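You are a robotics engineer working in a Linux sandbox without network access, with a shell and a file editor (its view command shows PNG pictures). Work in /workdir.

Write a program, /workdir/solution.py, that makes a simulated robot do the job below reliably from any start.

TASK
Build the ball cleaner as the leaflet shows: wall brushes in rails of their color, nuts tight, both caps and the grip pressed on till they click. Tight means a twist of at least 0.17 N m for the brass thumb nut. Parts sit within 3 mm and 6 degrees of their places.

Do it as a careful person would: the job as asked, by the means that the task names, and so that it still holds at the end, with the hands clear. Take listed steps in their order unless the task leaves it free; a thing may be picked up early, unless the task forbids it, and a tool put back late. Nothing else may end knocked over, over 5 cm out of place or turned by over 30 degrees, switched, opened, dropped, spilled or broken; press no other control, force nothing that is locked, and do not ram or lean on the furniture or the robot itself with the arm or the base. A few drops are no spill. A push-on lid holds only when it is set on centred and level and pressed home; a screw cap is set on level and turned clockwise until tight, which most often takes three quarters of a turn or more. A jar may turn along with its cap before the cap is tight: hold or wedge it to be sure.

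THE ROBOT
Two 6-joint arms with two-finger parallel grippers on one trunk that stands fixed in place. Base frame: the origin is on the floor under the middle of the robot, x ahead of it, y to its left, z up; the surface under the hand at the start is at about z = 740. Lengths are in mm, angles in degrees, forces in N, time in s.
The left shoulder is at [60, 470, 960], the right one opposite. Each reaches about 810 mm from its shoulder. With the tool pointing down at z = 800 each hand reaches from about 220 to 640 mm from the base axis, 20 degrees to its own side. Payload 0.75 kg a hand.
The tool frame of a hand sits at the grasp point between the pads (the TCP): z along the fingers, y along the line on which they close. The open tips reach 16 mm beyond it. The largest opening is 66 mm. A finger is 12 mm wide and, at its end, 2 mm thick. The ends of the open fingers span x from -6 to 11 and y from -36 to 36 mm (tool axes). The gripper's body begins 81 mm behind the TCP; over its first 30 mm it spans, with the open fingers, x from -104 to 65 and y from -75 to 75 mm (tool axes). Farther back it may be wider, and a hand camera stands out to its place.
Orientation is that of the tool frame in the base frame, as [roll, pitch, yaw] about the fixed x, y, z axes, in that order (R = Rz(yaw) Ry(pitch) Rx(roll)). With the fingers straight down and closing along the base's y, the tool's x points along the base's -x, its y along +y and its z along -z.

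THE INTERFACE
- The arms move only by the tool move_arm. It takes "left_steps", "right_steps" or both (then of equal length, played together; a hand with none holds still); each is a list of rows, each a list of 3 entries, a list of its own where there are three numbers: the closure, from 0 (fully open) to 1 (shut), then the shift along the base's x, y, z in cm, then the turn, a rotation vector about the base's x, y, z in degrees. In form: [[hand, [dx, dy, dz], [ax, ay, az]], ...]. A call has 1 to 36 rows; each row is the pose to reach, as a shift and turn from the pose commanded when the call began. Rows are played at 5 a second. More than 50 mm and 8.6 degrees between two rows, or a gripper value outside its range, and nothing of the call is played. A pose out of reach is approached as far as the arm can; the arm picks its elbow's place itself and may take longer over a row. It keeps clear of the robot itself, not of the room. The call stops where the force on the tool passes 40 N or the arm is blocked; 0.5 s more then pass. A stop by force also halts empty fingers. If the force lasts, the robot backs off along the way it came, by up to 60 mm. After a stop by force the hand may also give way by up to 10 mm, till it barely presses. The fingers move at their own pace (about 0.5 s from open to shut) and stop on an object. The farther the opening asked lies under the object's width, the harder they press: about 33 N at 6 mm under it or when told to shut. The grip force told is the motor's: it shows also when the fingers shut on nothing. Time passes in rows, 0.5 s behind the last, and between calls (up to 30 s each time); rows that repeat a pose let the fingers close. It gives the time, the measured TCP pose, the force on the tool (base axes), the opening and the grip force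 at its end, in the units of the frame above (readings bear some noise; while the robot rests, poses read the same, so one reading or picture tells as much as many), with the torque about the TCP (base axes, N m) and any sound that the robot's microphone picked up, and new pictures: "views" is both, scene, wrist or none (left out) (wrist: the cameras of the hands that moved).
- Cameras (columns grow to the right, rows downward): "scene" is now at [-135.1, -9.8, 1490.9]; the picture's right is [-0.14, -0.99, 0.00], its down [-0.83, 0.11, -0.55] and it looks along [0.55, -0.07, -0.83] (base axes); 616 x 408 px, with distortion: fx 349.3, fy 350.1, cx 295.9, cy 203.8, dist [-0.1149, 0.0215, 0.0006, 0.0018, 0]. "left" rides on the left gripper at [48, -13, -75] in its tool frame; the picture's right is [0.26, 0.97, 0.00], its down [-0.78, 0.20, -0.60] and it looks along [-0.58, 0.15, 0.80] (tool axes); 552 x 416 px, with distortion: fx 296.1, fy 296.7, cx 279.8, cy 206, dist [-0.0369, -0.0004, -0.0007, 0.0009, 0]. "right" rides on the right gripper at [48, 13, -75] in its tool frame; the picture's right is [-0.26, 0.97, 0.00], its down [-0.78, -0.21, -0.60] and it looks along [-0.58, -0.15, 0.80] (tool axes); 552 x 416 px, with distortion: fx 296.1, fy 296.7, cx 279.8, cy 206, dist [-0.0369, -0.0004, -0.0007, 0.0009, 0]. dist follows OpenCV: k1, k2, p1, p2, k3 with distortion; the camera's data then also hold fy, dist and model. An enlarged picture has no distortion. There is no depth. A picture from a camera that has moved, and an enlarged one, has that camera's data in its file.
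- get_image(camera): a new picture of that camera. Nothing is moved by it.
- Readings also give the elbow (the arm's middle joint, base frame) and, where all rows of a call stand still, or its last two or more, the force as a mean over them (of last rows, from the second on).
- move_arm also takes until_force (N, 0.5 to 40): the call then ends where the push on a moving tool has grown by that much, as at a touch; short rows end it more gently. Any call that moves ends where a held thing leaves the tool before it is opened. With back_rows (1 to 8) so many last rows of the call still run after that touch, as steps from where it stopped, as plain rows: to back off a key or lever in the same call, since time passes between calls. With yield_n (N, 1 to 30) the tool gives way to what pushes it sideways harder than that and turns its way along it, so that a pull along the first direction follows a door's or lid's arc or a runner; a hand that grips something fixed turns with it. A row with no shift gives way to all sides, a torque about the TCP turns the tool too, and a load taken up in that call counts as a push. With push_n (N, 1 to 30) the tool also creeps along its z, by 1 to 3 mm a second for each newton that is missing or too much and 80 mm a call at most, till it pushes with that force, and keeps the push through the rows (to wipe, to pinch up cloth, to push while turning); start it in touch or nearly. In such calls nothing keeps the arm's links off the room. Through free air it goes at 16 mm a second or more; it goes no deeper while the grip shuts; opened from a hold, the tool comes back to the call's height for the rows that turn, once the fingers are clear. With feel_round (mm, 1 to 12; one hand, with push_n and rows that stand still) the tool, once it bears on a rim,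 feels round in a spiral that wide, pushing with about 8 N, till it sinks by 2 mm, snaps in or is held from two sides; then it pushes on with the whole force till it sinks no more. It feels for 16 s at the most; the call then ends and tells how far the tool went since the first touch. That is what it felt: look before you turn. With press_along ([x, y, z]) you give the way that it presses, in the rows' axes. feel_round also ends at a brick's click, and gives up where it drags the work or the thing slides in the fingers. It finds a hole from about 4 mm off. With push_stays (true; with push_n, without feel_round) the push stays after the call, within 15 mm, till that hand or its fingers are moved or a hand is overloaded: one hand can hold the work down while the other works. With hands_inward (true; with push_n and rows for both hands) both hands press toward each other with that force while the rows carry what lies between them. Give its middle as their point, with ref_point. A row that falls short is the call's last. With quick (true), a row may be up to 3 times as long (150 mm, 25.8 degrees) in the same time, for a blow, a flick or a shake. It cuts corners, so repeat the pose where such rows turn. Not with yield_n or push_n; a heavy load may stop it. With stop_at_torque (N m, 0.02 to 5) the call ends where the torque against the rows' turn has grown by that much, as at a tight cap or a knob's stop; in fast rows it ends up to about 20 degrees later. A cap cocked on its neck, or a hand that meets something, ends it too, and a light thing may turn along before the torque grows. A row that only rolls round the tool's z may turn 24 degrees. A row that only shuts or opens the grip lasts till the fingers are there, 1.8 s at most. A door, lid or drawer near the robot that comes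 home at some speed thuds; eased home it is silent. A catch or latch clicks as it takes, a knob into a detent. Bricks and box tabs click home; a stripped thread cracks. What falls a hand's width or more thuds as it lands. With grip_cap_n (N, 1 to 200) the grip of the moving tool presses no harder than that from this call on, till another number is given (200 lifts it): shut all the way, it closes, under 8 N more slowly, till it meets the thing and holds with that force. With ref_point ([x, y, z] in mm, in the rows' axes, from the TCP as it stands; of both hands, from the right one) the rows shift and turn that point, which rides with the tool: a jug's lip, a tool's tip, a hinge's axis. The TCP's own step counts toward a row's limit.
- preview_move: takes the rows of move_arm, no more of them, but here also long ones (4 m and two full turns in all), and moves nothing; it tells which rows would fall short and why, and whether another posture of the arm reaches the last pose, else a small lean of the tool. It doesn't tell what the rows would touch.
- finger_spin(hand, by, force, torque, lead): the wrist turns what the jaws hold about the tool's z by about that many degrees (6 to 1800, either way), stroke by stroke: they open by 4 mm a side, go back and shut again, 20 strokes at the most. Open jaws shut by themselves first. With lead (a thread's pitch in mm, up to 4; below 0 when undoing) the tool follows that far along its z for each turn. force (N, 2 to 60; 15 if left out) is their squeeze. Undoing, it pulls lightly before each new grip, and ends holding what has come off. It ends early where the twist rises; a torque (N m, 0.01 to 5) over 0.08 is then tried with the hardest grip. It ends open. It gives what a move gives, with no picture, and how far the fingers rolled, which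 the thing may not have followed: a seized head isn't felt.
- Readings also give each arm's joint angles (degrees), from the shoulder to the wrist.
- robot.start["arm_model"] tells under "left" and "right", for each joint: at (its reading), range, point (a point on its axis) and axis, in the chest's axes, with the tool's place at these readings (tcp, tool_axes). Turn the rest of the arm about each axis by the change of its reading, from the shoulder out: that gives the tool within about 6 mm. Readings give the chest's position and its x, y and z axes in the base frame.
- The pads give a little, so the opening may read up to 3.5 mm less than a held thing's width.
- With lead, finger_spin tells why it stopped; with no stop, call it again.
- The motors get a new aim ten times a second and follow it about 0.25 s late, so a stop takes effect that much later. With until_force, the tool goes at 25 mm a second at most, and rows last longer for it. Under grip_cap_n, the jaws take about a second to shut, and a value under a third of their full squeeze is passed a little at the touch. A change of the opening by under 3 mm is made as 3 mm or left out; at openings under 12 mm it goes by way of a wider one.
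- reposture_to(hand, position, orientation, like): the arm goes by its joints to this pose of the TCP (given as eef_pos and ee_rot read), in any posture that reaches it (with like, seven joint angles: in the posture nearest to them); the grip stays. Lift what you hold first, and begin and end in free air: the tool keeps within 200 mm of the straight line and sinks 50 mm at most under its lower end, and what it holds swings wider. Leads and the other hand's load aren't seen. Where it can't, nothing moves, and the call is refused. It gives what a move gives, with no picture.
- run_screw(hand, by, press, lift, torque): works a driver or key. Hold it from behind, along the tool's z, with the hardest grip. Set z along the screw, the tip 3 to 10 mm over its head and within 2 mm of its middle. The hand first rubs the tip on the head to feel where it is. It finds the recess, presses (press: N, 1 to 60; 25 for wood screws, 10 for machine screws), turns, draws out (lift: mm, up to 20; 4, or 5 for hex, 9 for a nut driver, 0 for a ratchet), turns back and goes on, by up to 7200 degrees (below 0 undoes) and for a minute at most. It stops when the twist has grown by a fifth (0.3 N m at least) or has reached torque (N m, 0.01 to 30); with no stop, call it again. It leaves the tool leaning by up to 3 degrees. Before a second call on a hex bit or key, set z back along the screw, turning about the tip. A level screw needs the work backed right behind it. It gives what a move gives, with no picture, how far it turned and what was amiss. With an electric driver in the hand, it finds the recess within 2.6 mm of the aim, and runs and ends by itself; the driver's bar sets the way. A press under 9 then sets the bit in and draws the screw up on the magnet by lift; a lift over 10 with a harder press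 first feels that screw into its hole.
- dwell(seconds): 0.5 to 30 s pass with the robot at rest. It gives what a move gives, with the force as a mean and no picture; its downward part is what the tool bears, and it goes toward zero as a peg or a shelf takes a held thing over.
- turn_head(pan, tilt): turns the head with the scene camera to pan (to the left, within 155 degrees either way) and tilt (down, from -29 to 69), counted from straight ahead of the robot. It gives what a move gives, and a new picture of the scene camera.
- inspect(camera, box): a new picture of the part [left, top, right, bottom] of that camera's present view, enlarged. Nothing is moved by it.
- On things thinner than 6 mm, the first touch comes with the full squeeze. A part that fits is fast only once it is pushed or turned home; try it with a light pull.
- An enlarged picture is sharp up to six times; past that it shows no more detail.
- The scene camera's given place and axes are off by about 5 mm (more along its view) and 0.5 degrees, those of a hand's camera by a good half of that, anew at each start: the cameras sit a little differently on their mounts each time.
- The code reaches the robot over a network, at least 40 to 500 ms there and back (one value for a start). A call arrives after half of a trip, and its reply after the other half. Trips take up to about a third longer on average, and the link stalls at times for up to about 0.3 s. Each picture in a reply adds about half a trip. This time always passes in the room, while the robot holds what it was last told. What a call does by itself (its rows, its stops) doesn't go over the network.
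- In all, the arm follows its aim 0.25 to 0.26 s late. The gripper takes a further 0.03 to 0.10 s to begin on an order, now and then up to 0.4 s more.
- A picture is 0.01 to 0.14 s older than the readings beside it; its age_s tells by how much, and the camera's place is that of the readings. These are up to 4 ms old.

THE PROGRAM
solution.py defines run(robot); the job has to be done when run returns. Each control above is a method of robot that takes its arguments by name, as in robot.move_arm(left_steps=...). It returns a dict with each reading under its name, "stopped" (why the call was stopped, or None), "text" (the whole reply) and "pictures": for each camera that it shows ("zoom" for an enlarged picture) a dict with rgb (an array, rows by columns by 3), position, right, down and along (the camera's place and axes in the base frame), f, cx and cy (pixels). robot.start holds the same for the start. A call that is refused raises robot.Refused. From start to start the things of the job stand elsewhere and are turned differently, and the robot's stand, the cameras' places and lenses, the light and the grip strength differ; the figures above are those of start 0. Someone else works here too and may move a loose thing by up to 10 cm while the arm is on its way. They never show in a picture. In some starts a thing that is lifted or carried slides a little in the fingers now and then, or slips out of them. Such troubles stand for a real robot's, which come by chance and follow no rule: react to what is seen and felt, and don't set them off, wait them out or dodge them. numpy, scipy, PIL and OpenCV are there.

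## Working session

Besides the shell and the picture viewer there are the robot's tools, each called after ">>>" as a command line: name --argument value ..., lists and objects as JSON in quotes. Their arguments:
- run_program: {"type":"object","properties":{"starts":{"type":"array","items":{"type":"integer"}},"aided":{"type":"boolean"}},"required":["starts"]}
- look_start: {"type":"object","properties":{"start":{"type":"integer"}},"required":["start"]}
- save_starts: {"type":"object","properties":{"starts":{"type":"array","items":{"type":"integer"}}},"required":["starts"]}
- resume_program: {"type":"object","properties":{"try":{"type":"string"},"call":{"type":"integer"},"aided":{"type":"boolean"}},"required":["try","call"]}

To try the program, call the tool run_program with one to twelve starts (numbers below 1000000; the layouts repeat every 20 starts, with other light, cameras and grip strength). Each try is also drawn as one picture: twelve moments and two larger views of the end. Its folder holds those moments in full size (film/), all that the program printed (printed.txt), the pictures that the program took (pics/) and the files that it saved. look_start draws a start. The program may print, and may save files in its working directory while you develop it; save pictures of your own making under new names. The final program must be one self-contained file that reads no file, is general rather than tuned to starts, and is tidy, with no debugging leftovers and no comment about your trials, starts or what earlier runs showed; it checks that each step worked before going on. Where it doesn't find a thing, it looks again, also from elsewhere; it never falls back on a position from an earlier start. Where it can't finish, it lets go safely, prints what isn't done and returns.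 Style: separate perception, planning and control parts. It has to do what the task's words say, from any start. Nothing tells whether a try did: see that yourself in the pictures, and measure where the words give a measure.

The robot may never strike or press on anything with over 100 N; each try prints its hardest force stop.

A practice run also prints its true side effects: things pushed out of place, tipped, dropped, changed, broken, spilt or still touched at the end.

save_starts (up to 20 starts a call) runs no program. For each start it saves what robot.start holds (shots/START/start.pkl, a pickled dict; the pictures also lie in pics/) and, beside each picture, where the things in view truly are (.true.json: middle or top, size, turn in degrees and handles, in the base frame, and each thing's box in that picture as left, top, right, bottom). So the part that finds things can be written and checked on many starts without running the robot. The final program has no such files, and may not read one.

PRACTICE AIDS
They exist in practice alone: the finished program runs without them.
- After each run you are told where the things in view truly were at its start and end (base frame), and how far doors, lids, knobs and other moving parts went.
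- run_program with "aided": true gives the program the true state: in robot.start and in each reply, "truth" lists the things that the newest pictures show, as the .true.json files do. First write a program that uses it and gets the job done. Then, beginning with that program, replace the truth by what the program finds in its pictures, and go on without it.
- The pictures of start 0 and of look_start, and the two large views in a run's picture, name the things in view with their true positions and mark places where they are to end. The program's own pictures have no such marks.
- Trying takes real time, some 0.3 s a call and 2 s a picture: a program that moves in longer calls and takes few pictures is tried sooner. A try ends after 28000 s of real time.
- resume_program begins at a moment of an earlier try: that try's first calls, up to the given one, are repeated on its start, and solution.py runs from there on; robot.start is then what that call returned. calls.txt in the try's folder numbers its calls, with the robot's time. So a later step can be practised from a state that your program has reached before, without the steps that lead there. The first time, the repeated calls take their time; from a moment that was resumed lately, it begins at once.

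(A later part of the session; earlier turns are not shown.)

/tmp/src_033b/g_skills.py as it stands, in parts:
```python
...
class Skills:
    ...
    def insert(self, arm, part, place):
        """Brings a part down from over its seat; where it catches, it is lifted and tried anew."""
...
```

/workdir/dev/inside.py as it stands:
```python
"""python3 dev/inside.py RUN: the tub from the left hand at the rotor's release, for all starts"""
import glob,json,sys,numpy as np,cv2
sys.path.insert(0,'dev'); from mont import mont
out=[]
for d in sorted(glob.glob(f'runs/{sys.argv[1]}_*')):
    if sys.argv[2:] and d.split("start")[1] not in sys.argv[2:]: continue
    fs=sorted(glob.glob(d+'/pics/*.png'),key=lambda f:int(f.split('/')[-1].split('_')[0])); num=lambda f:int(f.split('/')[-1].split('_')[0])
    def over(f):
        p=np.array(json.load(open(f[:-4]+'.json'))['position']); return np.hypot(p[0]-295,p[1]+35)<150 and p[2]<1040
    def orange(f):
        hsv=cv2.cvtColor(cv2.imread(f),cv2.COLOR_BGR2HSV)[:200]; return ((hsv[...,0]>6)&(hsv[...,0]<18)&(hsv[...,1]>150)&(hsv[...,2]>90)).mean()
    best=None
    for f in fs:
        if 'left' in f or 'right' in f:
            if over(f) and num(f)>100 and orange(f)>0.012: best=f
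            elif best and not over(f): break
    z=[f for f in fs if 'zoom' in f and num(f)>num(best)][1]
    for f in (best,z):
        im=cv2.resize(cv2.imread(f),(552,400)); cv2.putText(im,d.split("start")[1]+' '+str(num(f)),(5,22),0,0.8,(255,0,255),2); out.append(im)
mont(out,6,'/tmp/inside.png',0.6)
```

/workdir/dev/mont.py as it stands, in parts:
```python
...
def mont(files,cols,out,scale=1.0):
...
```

View /tmp/inside.png

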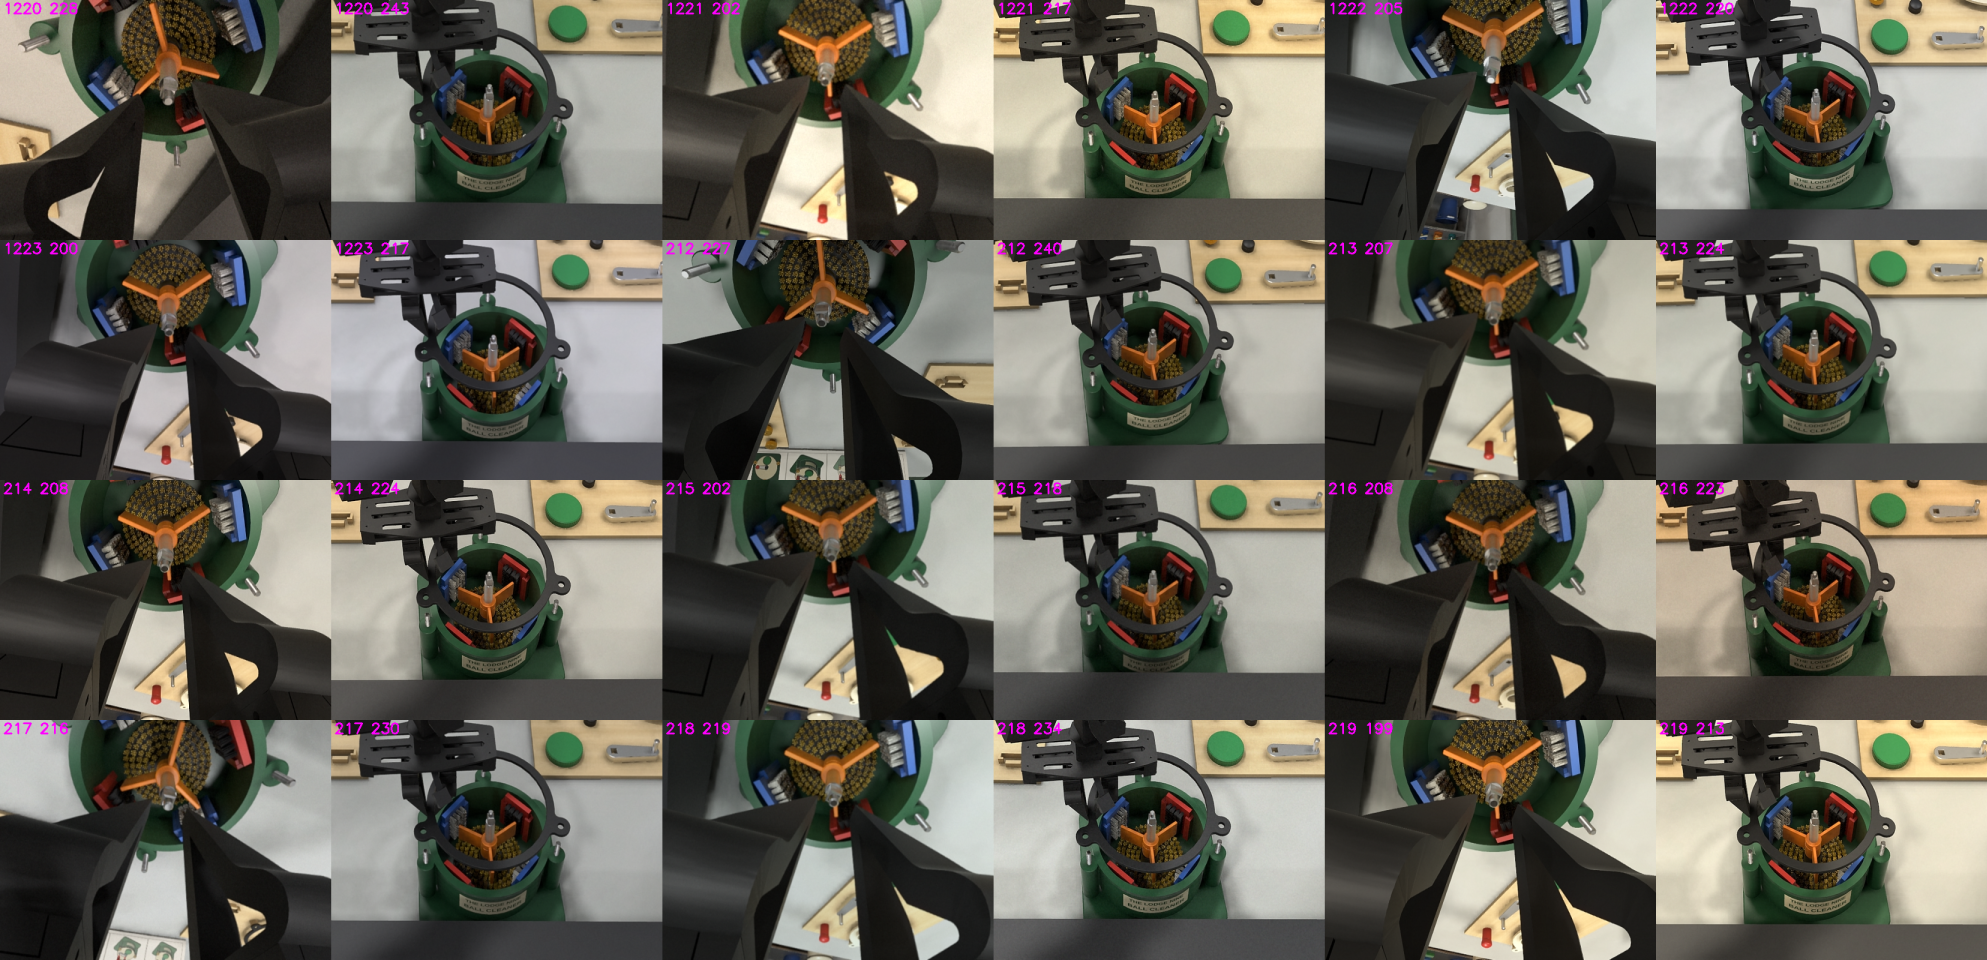

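View /tmp/t.png

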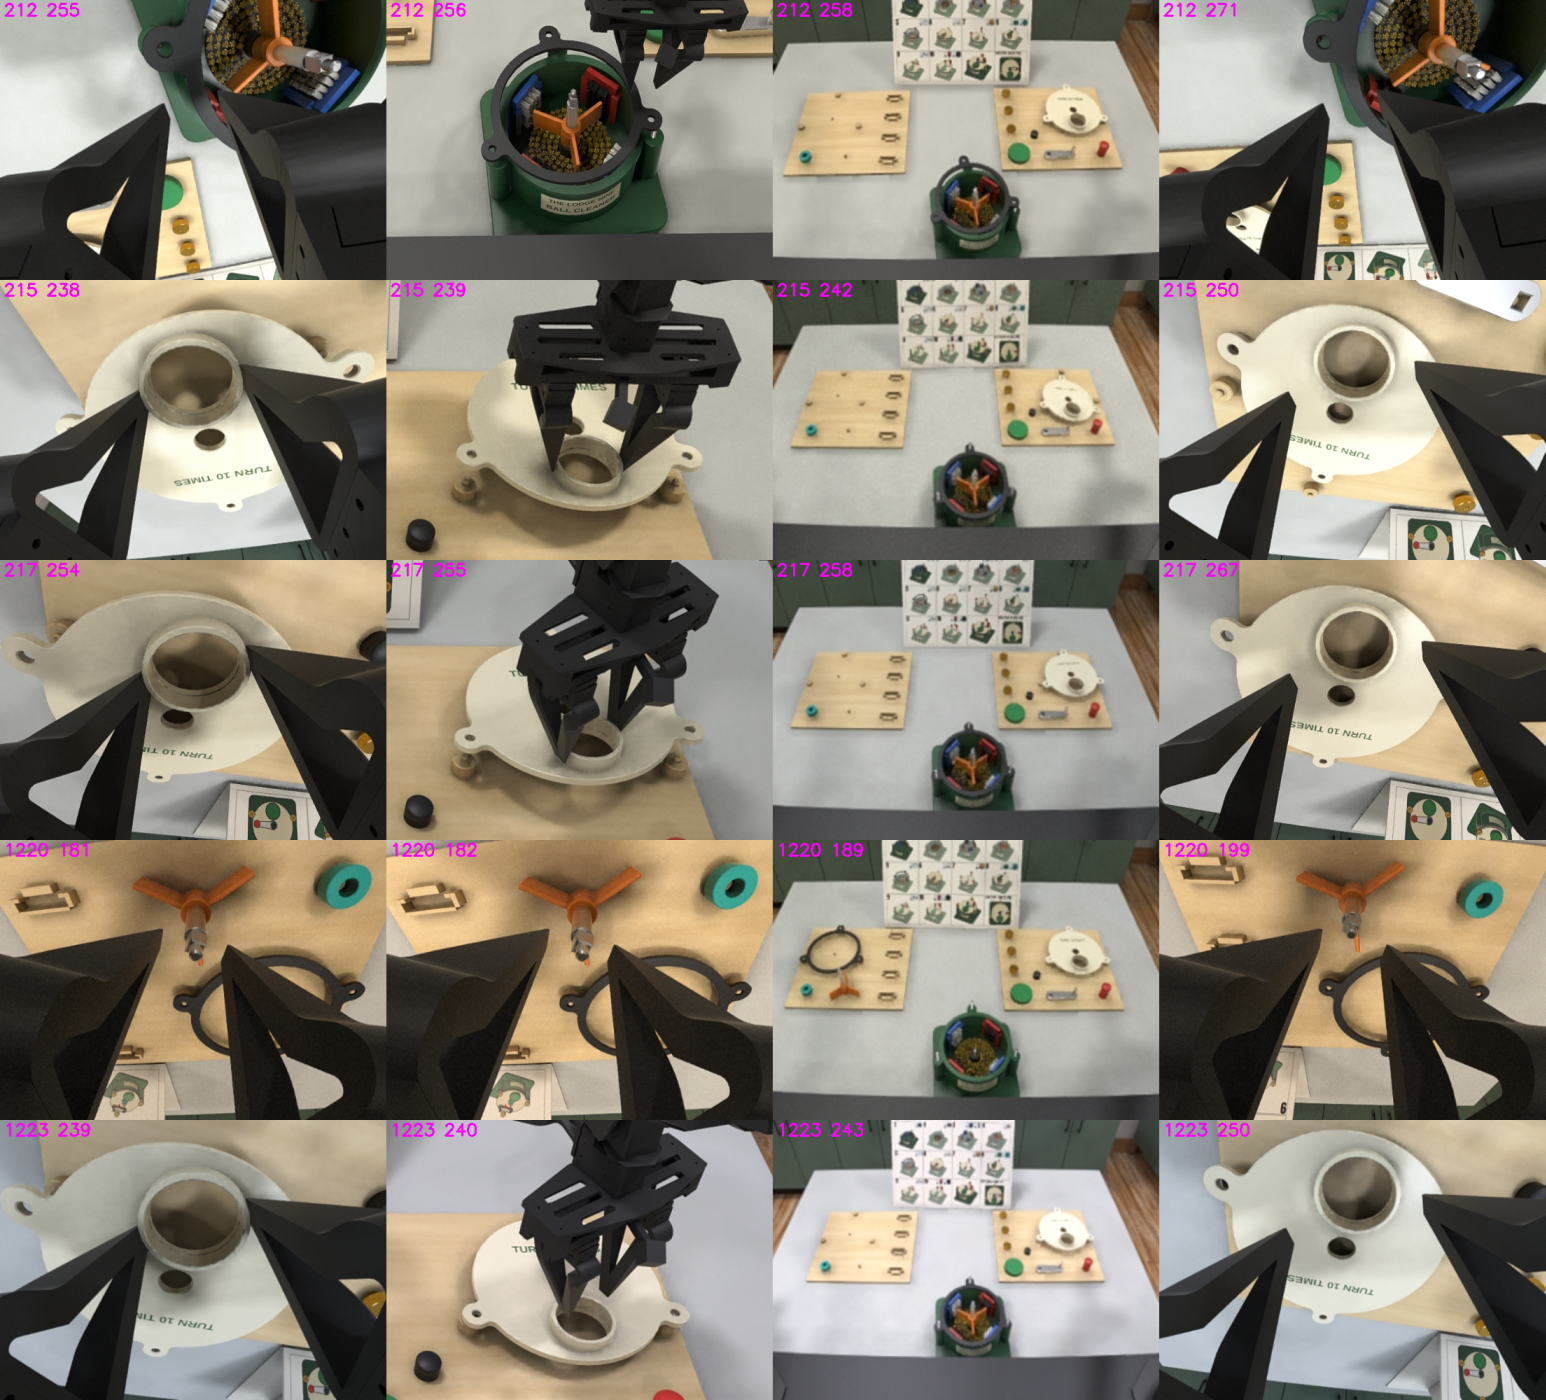

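>>> run_program --starts '[2304,2305,2306,2307,2308,2309,2310,2311,2312,2313,2314,2315]'

```text
start 2304: the program ran to its end; ended at 405 s after 293 calls; force stops 0; side effects: none; picture: runs/035_start2304/film.png
truly, at the start (base frame, mm): ball cleaner tub middle [488.0, -1.0, 791.0], turned -93.0 degrees; round floor brush middle [598.0, 347.0, 761.0], turned -91.0 degrees; red wall brush middle [451.0, 172.0, 779.0], turned -91.0 degrees; red wall brush middle [591.0, 170.0, 779.0], turned -91.0 degrees; blue wall brush middle [521.0, 171.0, 779.0], turned -91.0 degrees; blue wall brush middle [661.0, 169.0, 779.0], turned -91.0 degrees; paddle rotor middle [465.0, 278.0, 793.0], turned -31.0 degrees; seal ring middle [608.0, 347.0, 763.0], turned -91.0 degrees; teal bushing middle [466.0, 392.0, 758.0], turned -91.0 degrees; ball cleaner lid middle [615.0, -342.0, 769.0], turned -90.0 degrees; crank arm middle [465.0, -275.0, 767.0], turned -90.0 degrees; brass thumb nut middle [675.0, -155.0, 757.0], turned -90.0 degrees; brass thumb nut middle [610.0, -155.0, 757.0], turned -90.0 degrees; brass thumb nut middle [545.0, -155.0, 757.0], turned -90.0 degrees; green port cap middle [472.0, -168.0, 755.0], turned -90.0 degrees; black shaft cap middle [530.0, -218.0, 757.0], turned -90.0 degrees
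truly, at the end (base frame, mm): ball cleaner tub middle [290.0, -38.0, 791.0], turned -82.0 degrees; round floor brush middle [288.0, -37.0, 768.0], turned -141.0 degrees; red wall brush middle [334.0, -73.0, 786.0], turned -127.0 degrees; red wall brush middle [242.0, -3.0, 786.0], turned 53.0 degrees; blue wall brush middle [323.0, 8.0, 786.0], turned -37.0 degrees; paddle rotor middle [278.0, -40.0, 824.0], turned -83.0 degrees; seal ring middle [298.0, -36.0, 820.0], turned -82.0 degrees; teal bushing middle [465.0, 392.0, 758.0], turned -91.0 degrees; ball cleaner lid middle [298.0, -36.0, 831.0], turned -82.0 degrees; crank arm middle [464.0, -275.0, 767.0], turned -90.0 degrees; brass thumb nut middle [650.0, -165.0, 759.0], turned -12.0 degrees; brass thumb nut middle [609.0, -155.0, 757.0], turned -90.0 degrees; brass thumb nut middle [544.0, -155.0, 757.0], turned -90.0 degrees; green port cap middle [471.0, -168.0, 755.0], turned -90.0 degrees; black shaft cap middle [529.0, -218.0, 757.0], turned -90.0 degrees; red crank grip middle [469.0, -390.0, 769.0], turned -90.0 degrees
Trouble: the nut slipped out of the fingers.
Trouble: no hand can bring the nut to its place.
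Trouble: no hand can bring the nut to its place.
Trouble: no hand can bring the nut to its place.
Trouble: the nut is not where it was.
Trouble: no hand can bring the nut to its place.
Trouble: no hand can bring the nut to its place.
Trouble: no hand can bring the nut to its place.
Stopped: no hand can bring the nut to its place.
Not done: the nut.
Not done: the nut.
Not done: the nut.
Not done: the port cap.
Not done: the bushing.
Not done: the crank.
Not done: the grip.
Not done: the shaft cap.

start 2305: the program ran to its end; ended at 958 s after 640 calls; force stops 0; side effects: none; picture: runs/035_start2305/film.png
truly, at the start (base frame, mm): ball cleaner tub middle [509.0, -1.0, 791.0], turned -93.0 degrees; round floor brush middle [605.0, 362.0, 761.0], turned -90.0 degrees; red wall brush middle [460.0, 185.0, 779.0], turned -90.0 degrees; red wall brush middle [600.0, 185.0, 779.0], turned -90.0 degrees; blue wall brush middle [530.0, 185.0, 779.0], turned -90.0 degrees; blue wall brush middle [670.0, 185.0, 779.0], turned -90.0 degrees; paddle rotor middle [473.0, 291.0, 793.0], turned -30.0 degrees; seal ring middle [615.0, 362.0, 763.0], turned -90.0 degrees; teal bushing middle [472.0, 405.0, 758.0], turned -90.0 degrees; ball cleaner lid middle [615.0, -342.0, 769.0], turned -90.0 degrees; crank arm middle [465.0, -275.0, 767.0], turned -90.0 degrees; brass thumb nut middle [675.0, -155.0, 757.0], turned -90.0 degrees; brass thumb nut middle [610.0, -155.0, 757.0], turned -90.0 degrees; brass thumb nut middle [545.0, -155.0, 757.0], turned -90.0 degrees; green port cap middle [472.0, -168.0, 755.0], turned -90.0 degrees; black shaft cap middle [530.0, -218.0, 757.0], turned -90.0 degrees
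truly, at the end (base frame, mm): ball cleaner tub middle [290.0, -38.0, 791.0], turned -83.0 degrees; paddle rotor middle [278.0, -41.0, 824.0], turned -82.0 degrees; seal ring middle [297.0, -37.0, 820.0], turned -83.0 degrees; teal bushing middle [288.0, -39.0, 833.0], turned -119.0 degrees; ball cleaner lid middle [299.0, -38.0, 831.0], turned -83.0 degrees; crank arm middle [292.0, -71.0, 864.0], turned -82.0 degrees; brass thumb nut middle [375.0, -28.0, 837.0], turned -12.0 degrees; brass thumb nut middle [267.0, -124.0, 837.0], turned -128.0 degrees; brass thumb nut middle [248.0, 40.0, 837.0], turned -92.0 degrees; green port cap middle [243.0, -44.0, 839.0], turned -65.0 degrees; black shaft cap middle [289.0, -41.0, 868.0], turned -41.0 degrees; red crank grip middle [297.0, -104.0, 877.0], turned -29.0 degrees; cleaner brush board middle [567.0, 301.0, 752.0], turned -90.0 degrees; cleaner lid board middle [568.0, -281.0, 752.0], turned -90.0 degrees
The ball cleaner is built.

start 2306: the program ran to its end; ended at 982 s after 640 calls; force stops 0; side effects: none; picture: runs/035_start2306/film.png
truly, at the start (base frame, mm): ball cleaner tub middle [519.0, 9.0, 791.0], turned -90.0 degrees; round floor brush middle [605.0, 362.0, 761.0], turned -90.0 degrees; red wall brush middle [460.0, 185.0, 779.0], turned -90.0 degrees; red wall brush middle [600.0, 185.0, 779.0], turned -90.0 degrees; blue wall brush middle [530.0, 185.0, 779.0], turned -90.0 degrees; blue wall brush middle [670.0, 185.0, 779.0], turned -90.0 degrees; paddle rotor middle [473.0, 291.0, 793.0], turned -30.0 degrees; seal ring middle [615.0, 362.0, 763.0], turned -90.0 degrees; teal bushing middle [472.0, 405.0, 758.0], turned -90.0 degrees; ball cleaner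 lid middle [615.0, -342.0, 769.0], turned -90.0 degrees; crank arm middle [465.0, -275.0, 767.0], turned -90.0 degrees; brass thumb nut middle [675.0, -155.0, 757.0], turned -90.0 degrees; brass thumb nut middle [610.0, -155.0, 757.0], turned -90.0 degrees; brass thumb nut middle [545.0, -155.0, 757.0], turned -90.0 degrees; green port cap middle [472.0, -168.0, 755.0], turned -90.0 degrees; black shaft cap middle [530.0, -218.0, 757.0], turned -90.0 degrees
truly, at the end (base frame, mm): ball cleaner tub middle [291.0, -48.0, 791.0], turned -91.0 degrees; paddle rotor middle [279.0, -49.0, 824.0], turned -92.0 degrees; seal ring middle [300.0, -49.0, 820.0], turned -91.0 degrees; teal bushing middle [289.0, -49.0, 833.0], turned -124.0 degrees; ball cleaner lid middle [300.0, -49.0, 831.0], turned -91.0 degrees; crank arm middle [288.0, -81.0, 864.0], turned -91.0 degrees; brass thumb nut middle [377.0, -50.0, 837.0], turned -40.0 degrees; brass thumb nut middle [257.0, -130.0, 837.0], turned -125.0 degrees; brass thumb nut middle [261.0, 35.0, 837.0], turned -103.0 degrees; green port cap middle [243.0, -47.0, 839.0], turned -71.0 degrees; black shaft cap middle [290.0, -51.0, 868.0], turned -52.0 degrees; red crank grip middle [288.0, -114.0, 876.0], turned -53.0 degrees; cleaner brush board middle [570.0, 298.0, 752.0], turned -90.0 degrees; cleaner lid board middle [566.0, -282.0, 752.0], turned -90.0 degrees
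The ball cleaner is built.

start 2307: the program ran to its end; ended at 989 s after 614 calls; force stops 0; side effects: none; picture: runs/035_start2307/film.png
truly, at the start (base frame, mm): ball cleaner tub middle [519.0, 3.0, 791.0], turned -82.0 degrees; round floor brush middle [605.0, 362.0, 761.0], turned -90.0 degrees; red wall brush middle [460.0, 185.0, 779.0], turned -90.0 degrees; red wall brush middle [600.0, 185.0, 779.0], turned -90.0 degrees; blue wall brush middle [530.0, 185.0, 779.0], turned -90.0 degrees; blue wall brush middle [670.0, 185.0, 779.0], turned -90.0 degrees; paddle rotor middle [473.0, 291.0, 793.0], turned -30.0 degrees; seal ring middle [615.0, 362.0, 763.0], turned -90.0 degrees; teal bushing middle [472.0, 405.0, 758.0], turned -90.0 degrees; ball cleaner lid middle [615.0, -342.0, 769.0], turned -90.0 degrees; crank arm middle [465.0, -275.0, 767.0], turned -90.0 degrees; brass thumb nut middle [675.0, -155.0, 757.0], turned -90.0 degrees; brass thumb nut middle [610.0, -155.0, 757.0], turned -90.0 degrees; brass thumb nut middle [545.0, -155.0, 757.0], turned -90.0 degrees; green port cap middle [472.0, -168.0, 755.0], turned -90.0 degrees; black shaft cap middle [530.0, -218.0, 757.0], turned -90.0 degrees
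truly, at the end (base frame, mm): ball cleaner tub middle [279.0, -39.0, 791.0], turned -88.0 degrees; paddle rotor middle [267.0, -40.0, 824.0], turned -88.0 degrees; seal ring middle [286.0, -39.0, 820.0], turned -88.0 degrees; teal bushing middle [277.0, -39.0, 833.0], turned -72.0 degrees; ball cleaner lid middle [287.0, -38.0, 831.0], turned -88.0 degrees; crank arm middle [278.0, -71.0, 864.0], turned -88.0 degrees; brass thumb nut middle [365.0, -36.0, 837.0], turned -8.0 degrees; brass thumb nut middle [249.0, -122.0, 837.0], turned -39.0 degrees; brass thumb nut middle [244.0, 43.0, 837.0], turned -111.0 degrees; green port cap middle [231.0, -40.0, 839.0], turned -67.0 degrees; black shaft cap middle [278.0, -41.0, 868.0], turned -48.0 degrees; red crank grip middle [280.0, -104.0, 877.0], turned -27.0 degrees; cleaner brush board middle [569.0, 300.0, 752.0], turned -90.0 degrees; cleaner lid board middle [569.0, -281.0, 752.0], turned -90.0 degrees
The ball cleaner is built.

start 2308: the program ran to its end; ended at 1144 s after 636 calls; force stops 0; side effects: none; picture: runs/035_start2308/film.png
truly, at the start (base frame, mm): ball cleaner tub middle [530.0, 9.0, 791.0], turned -89.0 degrees; round floor brush middle [605.0, 362.0, 761.0], turned -90.0 degrees; red wall brush middle [460.0, 185.0, 779.0], turned -90.0 degrees; red wall brush middle [600.0, 185.0, 779.0], turned -90.0 degrees; blue wall brush middle [530.0, 185.0, 779.0], turned -90.0 degrees; blue wall brush middle [670.0, 185.0, 779.0], turned -90.0 degrees; paddle rotor middle [473.0, 291.0, 793.0], turned -30.0 degrees; seal ring middle [615.0, 362.0, 763.0], turned -90.0 degrees; teal bushing middle [472.0, 405.0, 758.0], turned -90.0 degrees; ball cleaner lid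 middle [615.0, -342.0, 769.0], turned -90.0 degrees; crank arm middle [465.0, -275.0, 767.0], turned -90.0 degrees; brass thumb nut middle [675.0, -155.0, 757.0], turned -90.0 degrees; brass thumb nut middle [610.0, -155.0, 757.0], turned -90.0 degrees; brass thumb nut middle [545.0, -155.0, 757.0], turned -90.0 degrees; green port cap middle [472.0, -168.0, 755.0], turned -90.0 degrees; black shaft cap middle [530.0, -218.0, 757.0], turned -90.0 degrees
truly, at the end (base frame, mm): ball cleaner tub middle [308.0, -44.0, 791.0], turned -81.0 degrees; paddle rotor middle [296.0, -47.0, 825.0], turned -82.0 degrees; seal ring middle [317.0, -44.0, 820.0], turned -81.0 degrees; teal bushing middle [307.0, -46.0, 833.0], turned -116.0 degrees; ball cleaner lid middle [317.0, -44.0, 831.0], turned -81.0 degrees; crank arm middle [311.0, -78.0, 864.0], turned -83.0 degrees; brass thumb nut middle [393.0, -31.0, 837.0], turned -156.0 degrees; brass thumb nut middle [289.0, -131.0, 837.0], turned -70.0 degrees; brass thumb nut middle [264.0, 33.0, 837.0], turned -94.0 degrees; green port cap middle [261.0, -52.0, 839.0], turned -61.0 degrees; black shaft cap middle [307.0, -48.0, 869.0], turned -41.0 degrees; red crank grip middle [316.0, -111.0, 876.0], turned -61.0 degrees; cleaner brush board middle [563.0, 301.0, 752.0], turned -90.0 degrees; cleaner lid board middle [568.0, -281.0, 752.0], turned -90.0 degrees
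The ball cleaner is built.

start 2309: the program ran to its end; ended at 1149 s after 680 calls; force stops 0; side effects: none; picture: runs/035_start2309/film.png
truly, at the start (base frame, mm): ball cleaner tub middle [479.0, 21.0, 791.0], turned -90.0 degrees; round floor brush middle [605.0, 362.0, 761.0], turned -90.0 degrees; red wall brush middle [460.0, 185.0, 779.0], turned -90.0 degrees; red wall brush middle [600.0, 185.0, 779.0], turned -90.0 degrees; blue wall brush middle [530.0, 185.0, 779.0], turned -90.0 degrees; blue wall brush middle [670.0, 185.0, 779.0], turned -90.0 degrees; paddle rotor middle [473.0, 291.0, 793.0], turned -30.0 degrees; seal ring middle [615.0, 362.0, 763.0], turned -90.0 degrees; teal bushing middle [472.0, 405.0, 758.0], turned -90.0 degrees; ball cleaner lid middle [615.0, -342.0, 769.0], turned -90.0 degrees; crank arm middle [465.0, -275.0, 767.0], turned -90.0 degrees; brass thumb nut middle [675.0, -155.0, 757.0], turned -90.0 degrees; brass thumb nut middle [610.0, -155.0, 757.0], turned -90.0 degrees; brass thumb nut middle [545.0, -155.0, 757.0], turned -90.0 degrees; green port cap middle [472.0, -168.0, 755.0], turned -90.0 degrees; black shaft cap middle [530.0, -218.0, 757.0], turned -90.0 degrees
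truly, at the end (base frame, mm): ball cleaner tub middle [291.0, -30.0, 791.0], turned -81.0 degrees; paddle rotor middle [279.0, -33.0, 824.0], turned -81.0 degrees; seal ring middle [299.0, -28.0, 820.0], turned -81.0 degrees; teal bushing middle [289.0, -31.0, 833.0], turned -97.0 degrees; ball cleaner lid middle [299.0, -28.0, 831.0], turned -81.0 degrees; crank arm middle [294.0, -62.0, 864.0], turned -81.0 degrees; brass thumb nut middle [376.0, -16.0, 837.0], turned -147.0 degrees; brass thumb nut middle [272.0, -116.0, 837.0], turned -69.0 degrees; brass thumb nut middle [246.0, 47.0, 837.0], turned 169.0 degrees; green port cap middle [244.0, -37.0, 839.0], turned -61.0 degrees; black shaft cap middle [289.0, -33.0, 868.0], turned -42.0 degrees; red crank grip middle [299.0, -95.0, 877.0], turned -48.0 degrees; cleaner brush board middle [569.0, 300.0, 752.0], turned -90.0 degrees; cleaner lid board middle [567.0, -281.0, 752.0], turned -90.0 degrees
The ball cleaner is built.

start 2310: the program ran to its end; ended at 1021 s after 640 calls; force stops 0; side effects: none; picture: runs/035_start2310/film.png
truly, at the start (base frame, mm): ball cleaner tub middle [543.0, 1.0, 791.0], turned -87.0 degrees; round floor brush middle [598.0, 347.0, 761.0], turned -92.0 degrees; red wall brush middle [447.0, 174.0, 779.0], turned -92.0 degrees; red wall brush middle [587.0, 170.0, 779.0], turned -92.0 degrees; blue wall brush middle [517.0, 172.0, 779.0], turned -92.0 degrees; blue wall brush middle [657.0, 168.0, 779.0], turned -92.0 degrees; paddle rotor middle [463.0, 280.0, 793.0], turned -32.0 degrees; seal ring middle [608.0, 347.0, 763.0], turned -92.0 degrees; teal bushing middle [466.0, 394.0, 758.0], turned -92.0 degrees; ball cleaner lid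 middle [615.0, -342.0, 769.0], turned -90.0 degrees; crank arm middle [465.0, -275.0, 767.0], turned -90.0 degrees; brass thumb nut middle [675.0, -155.0, 757.0], turned -90.0 degrees; brass thumb nut middle [610.0, -155.0, 757.0], turned -90.0 degrees; brass thumb nut middle [545.0, -155.0, 757.0], turned -90.0 degrees; green port cap middle [472.0, -168.0, 755.0], turned -90.0 degrees; black shaft cap middle [530.0, -218.0, 757.0], turned -90.0 degrees
truly, at the end (base frame, mm): ball cleaner tub middle [298.0, -42.0, 791.0], turned -86.0 degrees; paddle rotor middle [286.0, -43.0, 824.0], turned -87.0 degrees; seal ring middle [306.0, -41.0, 820.0], turned -86.0 degrees; teal bushing middle [296.0, -42.0, 833.0], turned -124.0 degrees; ball cleaner lid middle [306.0, -41.0, 831.0], turned -86.0 degrees; crank arm middle [298.0, -74.0, 865.0], turned -87.0 degrees; brass thumb nut middle [383.0, -36.0, 837.0], turned -38.0 degrees; brass thumb nut middle [271.0, -127.0, 837.0], turned -115.0 degrees; brass thumb nut middle [260.0, 38.0, 837.0], turned -97.0 degrees; green port cap middle [250.0, -45.0, 839.0], turned -69.0 degrees; black shaft cap middle [296.0, -44.0, 868.0], turned -48.0 degrees; red crank grip middle [300.0, -107.0, 877.0], turned -45.0 degrees; cleaner brush board middle [560.0, 286.0, 752.0], turned -92.0 degrees; cleaner lid board middle [567.0, -282.0, 752.0], turned -90.0 degrees
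The ball cleaner is built.

start 2311: the program ran to its end; ended at 1022 s after 657 calls; force stops 0; side effects: none; picture: runs/035_start2311/film.png
truly, at the start (base frame, mm): ball cleaner tub middle [531.0, -4.0, 791.0], turned -91.0 degrees; round floor brush middle [589.0, 373.0, 761.0], turned -89.0 degrees; red wall brush middle [448.0, 193.0, 779.0], turned -89.0 degrees; red wall brush middle [588.0, 196.0, 779.0], turned -89.0 degrees; blue wall brush middle [518.0, 195.0, 779.0], turned -89.0 degrees; blue wall brush middle [658.0, 198.0, 779.0], turned -89.0 degrees; paddle rotor middle [459.0, 300.0, 793.0], turned -29.0 degrees; seal ring middle [600.0, 373.0, 763.0], turned -89.0 degrees; teal bushing middle [456.0, 413.0, 758.0], turned -89.0 degrees; ball cleaner lid middle [615.0, -342.0, 769.0], turned -90.0 degrees; crank arm middle [465.0, -275.0, 767.0], turned -90.0 degrees; brass thumb nut middle [675.0, -155.0, 757.0], turned -90.0 degrees; brass thumb nut middle [610.0, -155.0, 757.0], turned -90.0 degrees; brass thumb nut middle [545.0, -155.0, 757.0], turned -90.0 degrees; green port cap middle [472.0, -168.0, 755.0], turned -90.0 degrees; black shaft cap middle [530.0, -218.0, 757.0], turned -90.0 degrees
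truly, at the end (base frame, mm): ball cleaner tub middle [293.0, -40.0, 791.0], turned -88.0 degrees; paddle rotor middle [281.0, -40.0, 824.0], turned -89.0 degrees; seal ring middle [302.0, -39.0, 820.0], turned -88.0 degrees; teal bushing middle [291.0, -40.0, 833.0], turned 99.0 degrees; ball cleaner lid middle [301.0, -39.0, 831.0], turned -88.0 degrees; crank arm middle [291.0, -71.0, 865.0], turned -90.0 degrees; brass thumb nut middle [379.0, -37.0, 837.0], turned -40.0 degrees; brass thumb nut middle [263.0, -123.0, 837.0], turned -57.0 degrees; brass thumb nut middle [258.0, 42.0, 837.0], turned 6.0 degrees; green port cap middle [245.0, -41.0, 839.0], turned -68.0 degrees; black shaft cap middle [291.0, -41.0, 868.0], turned -50.0 degrees; red crank grip middle [291.0, -104.0, 877.0], turned -27.0 degrees; cleaner brush board middle [553.0, 311.0, 752.0], turned -89.0 degrees; cleaner lid board middle [567.0, -282.0, 752.0], turned -90.0 degrees
Trouble: the lid slipped out of the fingers.
The ball cleaner is built.

start 2312: the program ran to its end; ended at 1074 s after 654 calls; force stops 0; side effects: none; picture: runs/035_start2312/film.png
truly, at the start (base frame, mm): ball cleaner tub middle [482.0, 1.0, 791.0], turned -85.0 degrees; round floor brush middle [595.0, 355.0, 761.0], turned -89.0 degrees; red wall brush middle [454.0, 174.0, 779.0], turned -89.0 degrees; red wall brush middle [594.0, 178.0, 779.0], turned -89.0 degrees; blue wall brush middle [524.0, 176.0, 779.0], turned -89.0 degrees; blue wall brush middle [664.0, 179.0, 779.0], turned -89.0 degrees; paddle rotor middle [464.0, 281.0, 793.0], turned -29.0 degrees; seal ring middle [605.0, 355.0, 763.0], turned -89.0 degrees; teal bushing middle [461.0, 394.0, 758.0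], turned -89.0 degrees; ball cleaner lid middle [615.0, -342.0, 769.0], turned -90.0 degrees; crank arm middle [465.0, -275.0, 767.0], turned -90.0 degrees; brass thumb nut middle [675.0, -155.0, 757.0], turned -90.0 degrees; brass thumb nut middle [610.0, -155.0, 757.0], turned -90.0 degrees; brass thumb nut middle [545.0, -155.0, 757.0], turned -90.0 degrees; green port cap middle [472.0, -168.0, 755.0], turned -90.0 degrees; black shaft cap middle [530.0, -218.0, 757.0], turned -90.0 degrees
truly, at the end (base frame, mm): ball cleaner tub middle [297.0, -47.0, 791.0], turned -85.0 degrees; paddle rotor middle [285.0, -48.0, 824.0], turned -86.0 degrees; seal ring middle [305.0, -47.0, 820.0], turned -85.0 degrees; teal bushing middle [295.0, -47.0, 833.0], turned -115.0 degrees; ball cleaner lid middle [305.0, -46.0, 831.0], turned -85.0 degrees; crank arm middle [297.0, -78.0, 865.0], turned -86.0 degrees; brass thumb nut middle [383.0, -40.0, 837.0], turned -149.0 degrees; brass thumb nut middle [272.0, -132.0, 837.0], turned -132.0 degrees; brass thumb nut middle [258.0, 33.0, 837.0], turned -157.0 degrees; green port cap middle [249.0, -50.0, 840.0], turned -66.0 degrees; black shaft cap middle [295.0, -48.0, 868.0], turned -48.0 degrees; red crank grip middle [300.0, -111.0, 877.0], turned -48.0 degrees; cleaner lid board middle [567.0, -281.0, 752.0], turned -90.0 degrees; cleaner brush board middle [556.0, 296.0, 752.0], turned -89.0 degrees
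The ball cleaner is built.

start 2313: the program ran to its end; ended at 1055 s after 659 calls; force stops 0; side effects: none; picture: runs/035_start2313/film.png
truly, at the start (base frame, mm): ball cleaner tub middle [507.0, 3.0, 791.0], turned -86.0 degrees; round floor brush middle [591.0, 359.0, 761.0], turned -88.0 degrees; red wall brush middle [451.0, 178.0, 779.0], turned -88.0 degrees; red wall brush middle [591.0, 182.0, 779.0], turned -88.0 degrees; blue wall brush middle [521.0, 180.0, 779.0], turned -88.0 degrees; blue wall brush middle [661.0, 184.0, 779.0], turned -88.0 degrees; paddle rotor middle [461.0, 285.0, 793.0], turned -28.0 degrees; seal ring middle [601.0, 359.0, 763.0], turned -88.0 degrees; teal bushing middle [456.0, 398.0, 758.0], turned -88.0 degrees; ball cleaner lid middle [615.0, -342.0, 769.0], turned -90.0 degrees; crank arm middle [465.0, -275.0, 767.0], turned -90.0 degrees; brass thumb nut middle [675.0, -155.0, 757.0], turned -90.0 degrees; brass thumb nut middle [610.0, -155.0, 757.0], turned -90.0 degrees; brass thumb nut middle [545.0, -155.0, 757.0], turned -90.0 degrees; green port cap middle [472.0, -168.0, 755.0], turned -90.0 degrees; black shaft cap middle [530.0, -218.0, 757.0], turned -90.0 degrees
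truly, at the end (base frame, mm): ball cleaner tub middle [299.0, -38.0, 791.0], turned -80.0 degrees; paddle rotor middle [288.0, -41.0, 824.0], turned -80.0 degrees; seal ring middle [308.0, -36.0, 820.0], turned -81.0 degrees; teal bushing middle [298.0, -39.0, 833.0], turned -109.0 degrees; ball cleaner lid middle [308.0, -36.0, 831.0], turned -81.0 degrees; crank arm middle [303.0, -70.0, 864.0], turned -80.0 degrees; brass thumb nut middle [384.0, -24.0, 837.0], turned -154.0 degrees; brass thumb nut middle [281.0, -125.0, 837.0], turned -51.0 degrees; brass thumb nut middle [254.0, 38.0, 837.0], turned -108.0 degrees; green port cap middle [252.0, -45.0, 839.0], turned -60.0 degrees; black shaft cap middle [298.0, -40.0, 868.0], turned -42.0 degrees; red crank grip middle [309.0, -103.0, 877.0], turned -63.0 degrees; cleaner brush board middle [556.0, 297.0, 752.0], turned -88.0 degrees; cleaner lid board middle [565.0, -283.0, 752.0], turned -89.0 degrees
The ball cleaner is built.

start 2314: the program ran to its end; ended at 1014 s after 624 calls; force stops 0; side effects: none; picture: runs/035_start2314/film.png
truly, at the start (base frame, mm): ball cleaner tub middle [529.0, 17.0, 791.0], turned -94.0 degrees; round floor brush middle [601.0, 373.0, 761.0], turned -90.0 degrees; red wall brush middle [455.0, 197.0, 779.0], turned -90.0 degrees; red wall brush middle [595.0, 196.0, 779.0], turned -90.0 degrees; blue wall brush middle [525.0, 197.0, 779.0], turned -90.0 degrees; blue wall brush middle [665.0, 196.0, 779.0], turned -90.0 degrees; paddle rotor middle [468.0, 303.0, 793.0], turned -30.0 degrees; seal ring middle [611.0, 373.0, 763.0], turned -90.0 degrees; teal bushing middle [468.0, 417.0, 758.0], turned -90.0 degrees; ball cleaner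 lid middle [615.0, -342.0, 769.0], turned -90.0 degrees; crank arm middle [465.0, -275.0, 767.0], turned -90.0 degrees; brass thumb nut middle [675.0, -155.0, 757.0], turned -90.0 degrees; brass thumb nut middle [610.0, -155.0, 757.0], turned -90.0 degrees; brass thumb nut middle [545.0, -155.0, 757.0], turned -90.0 degrees; green port cap middle [472.0, -168.0, 755.0], turned -90.0 degrees; black shaft cap middle [530.0, -218.0, 757.0], turned -90.0 degrees
truly, at the end (base frame, mm): ball cleaner tub middle [293.0, -40.0, 791.0], turned -86.0 degrees; paddle rotor middle [281.0, -41.0, 824.0], turned -88.0 degrees; seal ring middle [302.0, -40.0, 820.0], turned -86.0 degrees; teal bushing middle [291.0, -40.0, 833.0], turned -125.0 degrees; ball cleaner lid middle [302.0, -39.0, 831.0], turned -86.0 degrees; crank arm middle [292.0, -71.0, 865.0], turned -88.0 degrees; brass thumb nut middle [379.0, -34.0, 837.0], turned -154.0 degrees; brass thumb nut middle [267.0, -125.0, 837.0], turned -54.0 degrees; brass thumb nut middle [255.0, 40.0, 837.0], turned 159.0 degrees; green port cap middle [245.0, -43.0, 839.0], turned -66.0 degrees; black shaft cap middle [291.0, -41.0, 868.0], turned -47.0 degrees; red crank grip middle [293.0, -104.0, 878.0], turned -51.0 degrees; cleaner brush board middle [565.0, 312.0, 752.0], turned -90.0 degrees; cleaner lid board middle [567.0, -281.0, 752.0], turned -90.0 degrees
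The ball cleaner is built.

start 2315: the program ran to its end; ended at 970 s after 626 calls; force stops 0; side effects: none; picture: runs/035_start2315/film.png
truly, at the start (base frame, mm): ball cleaner tub middle [488.0, 15.0, 791.0], turned -90.0 degrees; round floor brush middle [597.0, 375.0, 761.0], turned -89.0 degrees; red wall brush middle [454.0, 196.0, 779.0], turned -89.0 degrees; red wall brush middle [594.0, 198.0, 779.0], turned -89.0 degrees; blue wall brush middle [524.0, 197.0, 779.0], turned -89.0 degrees; blue wall brush middle [664.0, 199.0, 779.0], turned -89.0 degrees; paddle rotor middle [466.0, 302.0, 793.0], turned -29.0 degrees; seal ring middle [608.0, 375.0, 763.0], turned -89.0 degrees; teal bushing middle [464.0, 416.0, 758.0], turned -89.0 degrees; ball cleaner lid middle [615.0, -342.0, 769.0], turned -90.0 degrees; crank arm middle [465.0, -274.0, 767.0], turned -90.0 degrees; brass thumb nut middle [675.0, -155.0, 757.0], turned -90.0 degrees; brass thumb nut middle [610.0, -155.0, 757.0], turned -90.0 degrees; brass thumb nut middle [545.0, -155.0, 757.0], turned -90.0 degrees; green port cap middle [472.0, -168.0, 755.0], turned -90.0 degrees; black shaft cap middle [530.0, -218.0, 757.0], turned -90.0 degrees
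truly, at the end (base frame, mm): ball cleaner tub middle [284.0, -41.0, 791.0], turned -87.0 degrees; paddle rotor middle [272.0, -42.0, 824.0], turned -88.0 degrees; seal ring middle [293.0, -40.0, 820.0], turned -87.0 degrees; teal bushing middle [282.0, -42.0, 833.0], turned -101.0 degrees; ball cleaner lid middle [293.0, -40.0, 831.0], turned -87.0 degrees; crank arm middle [283.0, -73.0, 864.0], turned -88.0 degrees; brass thumb nut middle [370.0, -36.0, 837.0], turned -82.0 degrees; brass thumb nut middle [256.0, -125.0, 837.0], turned -38.0 degrees; brass thumb nut middle [247.0, 40.0, 837.0], turned -110.0 degrees; green port cap middle [236.0, -43.0, 840.0], turned -67.0 degrees; black shaft cap middle [282.0, -43.0, 868.0], turned -46.0 degrees; red crank grip middle [284.0, -107.0, 877.0], turned -46.0 degrees; cleaner brush board middle [562.0, 313.0, 752.0], turned -89.0 degrees; cleaner lid board middle [567.0, -281.0, 752.0], turned -90.0 degrees
Trouble: no hand can bring the blue wall brush to its place.
The ball cleaner is built.
```

```bash
cd /workdir; python3 dev/inside.py 035; python3 - <<'EOF'
import glob,sys,cv2
sys.path.insert(0,'dev'); from mont import mont
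num=lambda f:int(f.split('/')[-1].split('_')[0]); out=[]
for s in (2304,2315):
    fs=sorted(glob.glob(f'runs/035_start{s}/pics/*.png'),key=num)
    sc=[i for i,f in enumerate(fs) if 'scene' in f and num(f)>5]; print(s,[num(fs[i]) for i in sc])
    i=sc[0]; print([f.split('/')[-1][:-4] for f in fs[i-4:i+12]])
    hand=[f for f in fs[i+1:] if 'right' in f or 'left' in f]
    for f in (fs[i-2],fs[i-1],fs[i+3],fs[i+5],hand[0],hand[1]) :
        im=cv2.imread(f); im=cv2.resize(im,(552,400)); cv2.putText(im,f'{s} {num(f)}',(5,22),0,0.8,(255,0,255),2); out.append(im)
mont(out,3,'/tmp/t.png',0.8)
EOF
sed -n 1,50p dev/p1.py | cut -c1-220 | head -30; sed -n 20,40p dev/p6.py
```

```text
2304 [280, 286, 292, 298, 308, 314, 320]
['265_right', '267_right', '272_right', '277_right', '280_scene', '281_zoom', '282_zoom', '283_zoom', '284_zoom', '285_zoom', '286_scene', '287_zoom', '288_zoom', '289_zoom', '290_zoom', '291_zoom']
exec(open('dev/off.py').read())
class Fake: start=pickle.load(open('shots/0/start.pkl','rb'))
tiny=np.eye(6)*1e-4
def desc(arm,g): return f'{arm.side[0]}{round(180-tilt_of(g.tool))*(1 if g.tool[:3,2]@g.frame[:3,0]>=-1e-6 else -1)}'
def setup():
    job=Job(Fake()); sc=job.scene
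    for n,T in LAY+RAY:
        next(t for t in sc.kit if t.name==n and not t.parent).put(sc.table,inverse(sc.table.pose)@T,tiny)
    return job
def bring(job,part,step,verbose=False):
    P=job.planner; sc=job.scene; out=[]
    for i in range(4):
        t=time.time()
        try:
            arm,g=P.pick(part,step); a=arm.posture(part.pose@g.tool); part.grasp=g; pl=P.place(arm,part,P.seats(part,step))
        except Halt as e:
            gs=[g for g in GRASPS[part.name] if handy(part.pose@g.tool)]
            R=[any(P.reaches(a,part.pose@g.tool) and P.reaches(a,lifted(part.pose@g.tool,50)) for a in P.arms) for g in gs]; C=[P.clear(part.pose@g.tool,g.opening,part) for g in gs]
            return out+[f'FAIL({part.pose[0,3]:.0f},{part.pose[1,3]:.0f},h{len(gs)} R{sum(R)} C{sum(C)} RC{sum(np.array(R)&C)})']
        b=arm.posture(lifted(pl.pose@g.tool,pl.leave))
        if verbose: print(f'{part.name:16s} {desc(arm,g)} spot {np.round(g.frame[:3,3])} yaw {yaw_of(g.frame):.0f} J {a.round()} {b.round()} to {pl.pose[:3,3].round()} {yaw_of(pl.seat):.0f}  {time.time()-t:.1f}s')
        out.append(desc(arm,g)+(f'*{tilt_of(pl.seat):.0f}' if pl.base is sc.table else '')+(f'[{time.time()-t:.0f}s]' if time.time()-t>3 else ''))
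        part.put(pl.base,pl.seat,tiny)
        if pl.base is not sc.table: assert P.seat_of(part,step); return out
    return out+['LOOP']
def trial(x,y,yaw,verbose=False,drops=0,only=''):
    job=setup(); sc=job.scene; P=job.planner
    tub=sc.tub; out=[]; rng=np.random.default_rng(1)
    for far in ((520,10),(543,27),(620,-60),(335,-35)):
        tub.put(sc.table,upright(*far,0,0),tiny); out.append(desc(*P.hold(tub,TUB_BY_WALL if far[0]>400 else TUB_BY_POST)))
            res=[]; t=time.time()
            for i in range(count): fallen(job,part,home,rest,rng); res.append(test(job,part,step))
            print(f'{part.name:16s} rest {tilt_of(rest):3.0f}: {np.mean([bool(r) and "FAIL" not in r and "LOOP" not in r for r in res]):.2f} {time.time()-t:.0f}s',' '.join(r for r in res if len(r)>1),flush=True)
        part.put(sc.table,home,tiny); bring(job,part,step)
def takeable(job,part,step):
    return '+' if next(job.planner.holds(part,part.pose,GRASPS[part.name]),None) else ''
def brought(job,part,step): return ','.join(bring(job,part,step))
sweep_parts(brought if sys.argv[1][0]=='b' else takeable,int(sys.argv[1].lstrip('b')),sys.argv[2])Traceback (most recent call last):
  File "<stdin>", line 9, in <module>
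IndexError: list index out of range
```

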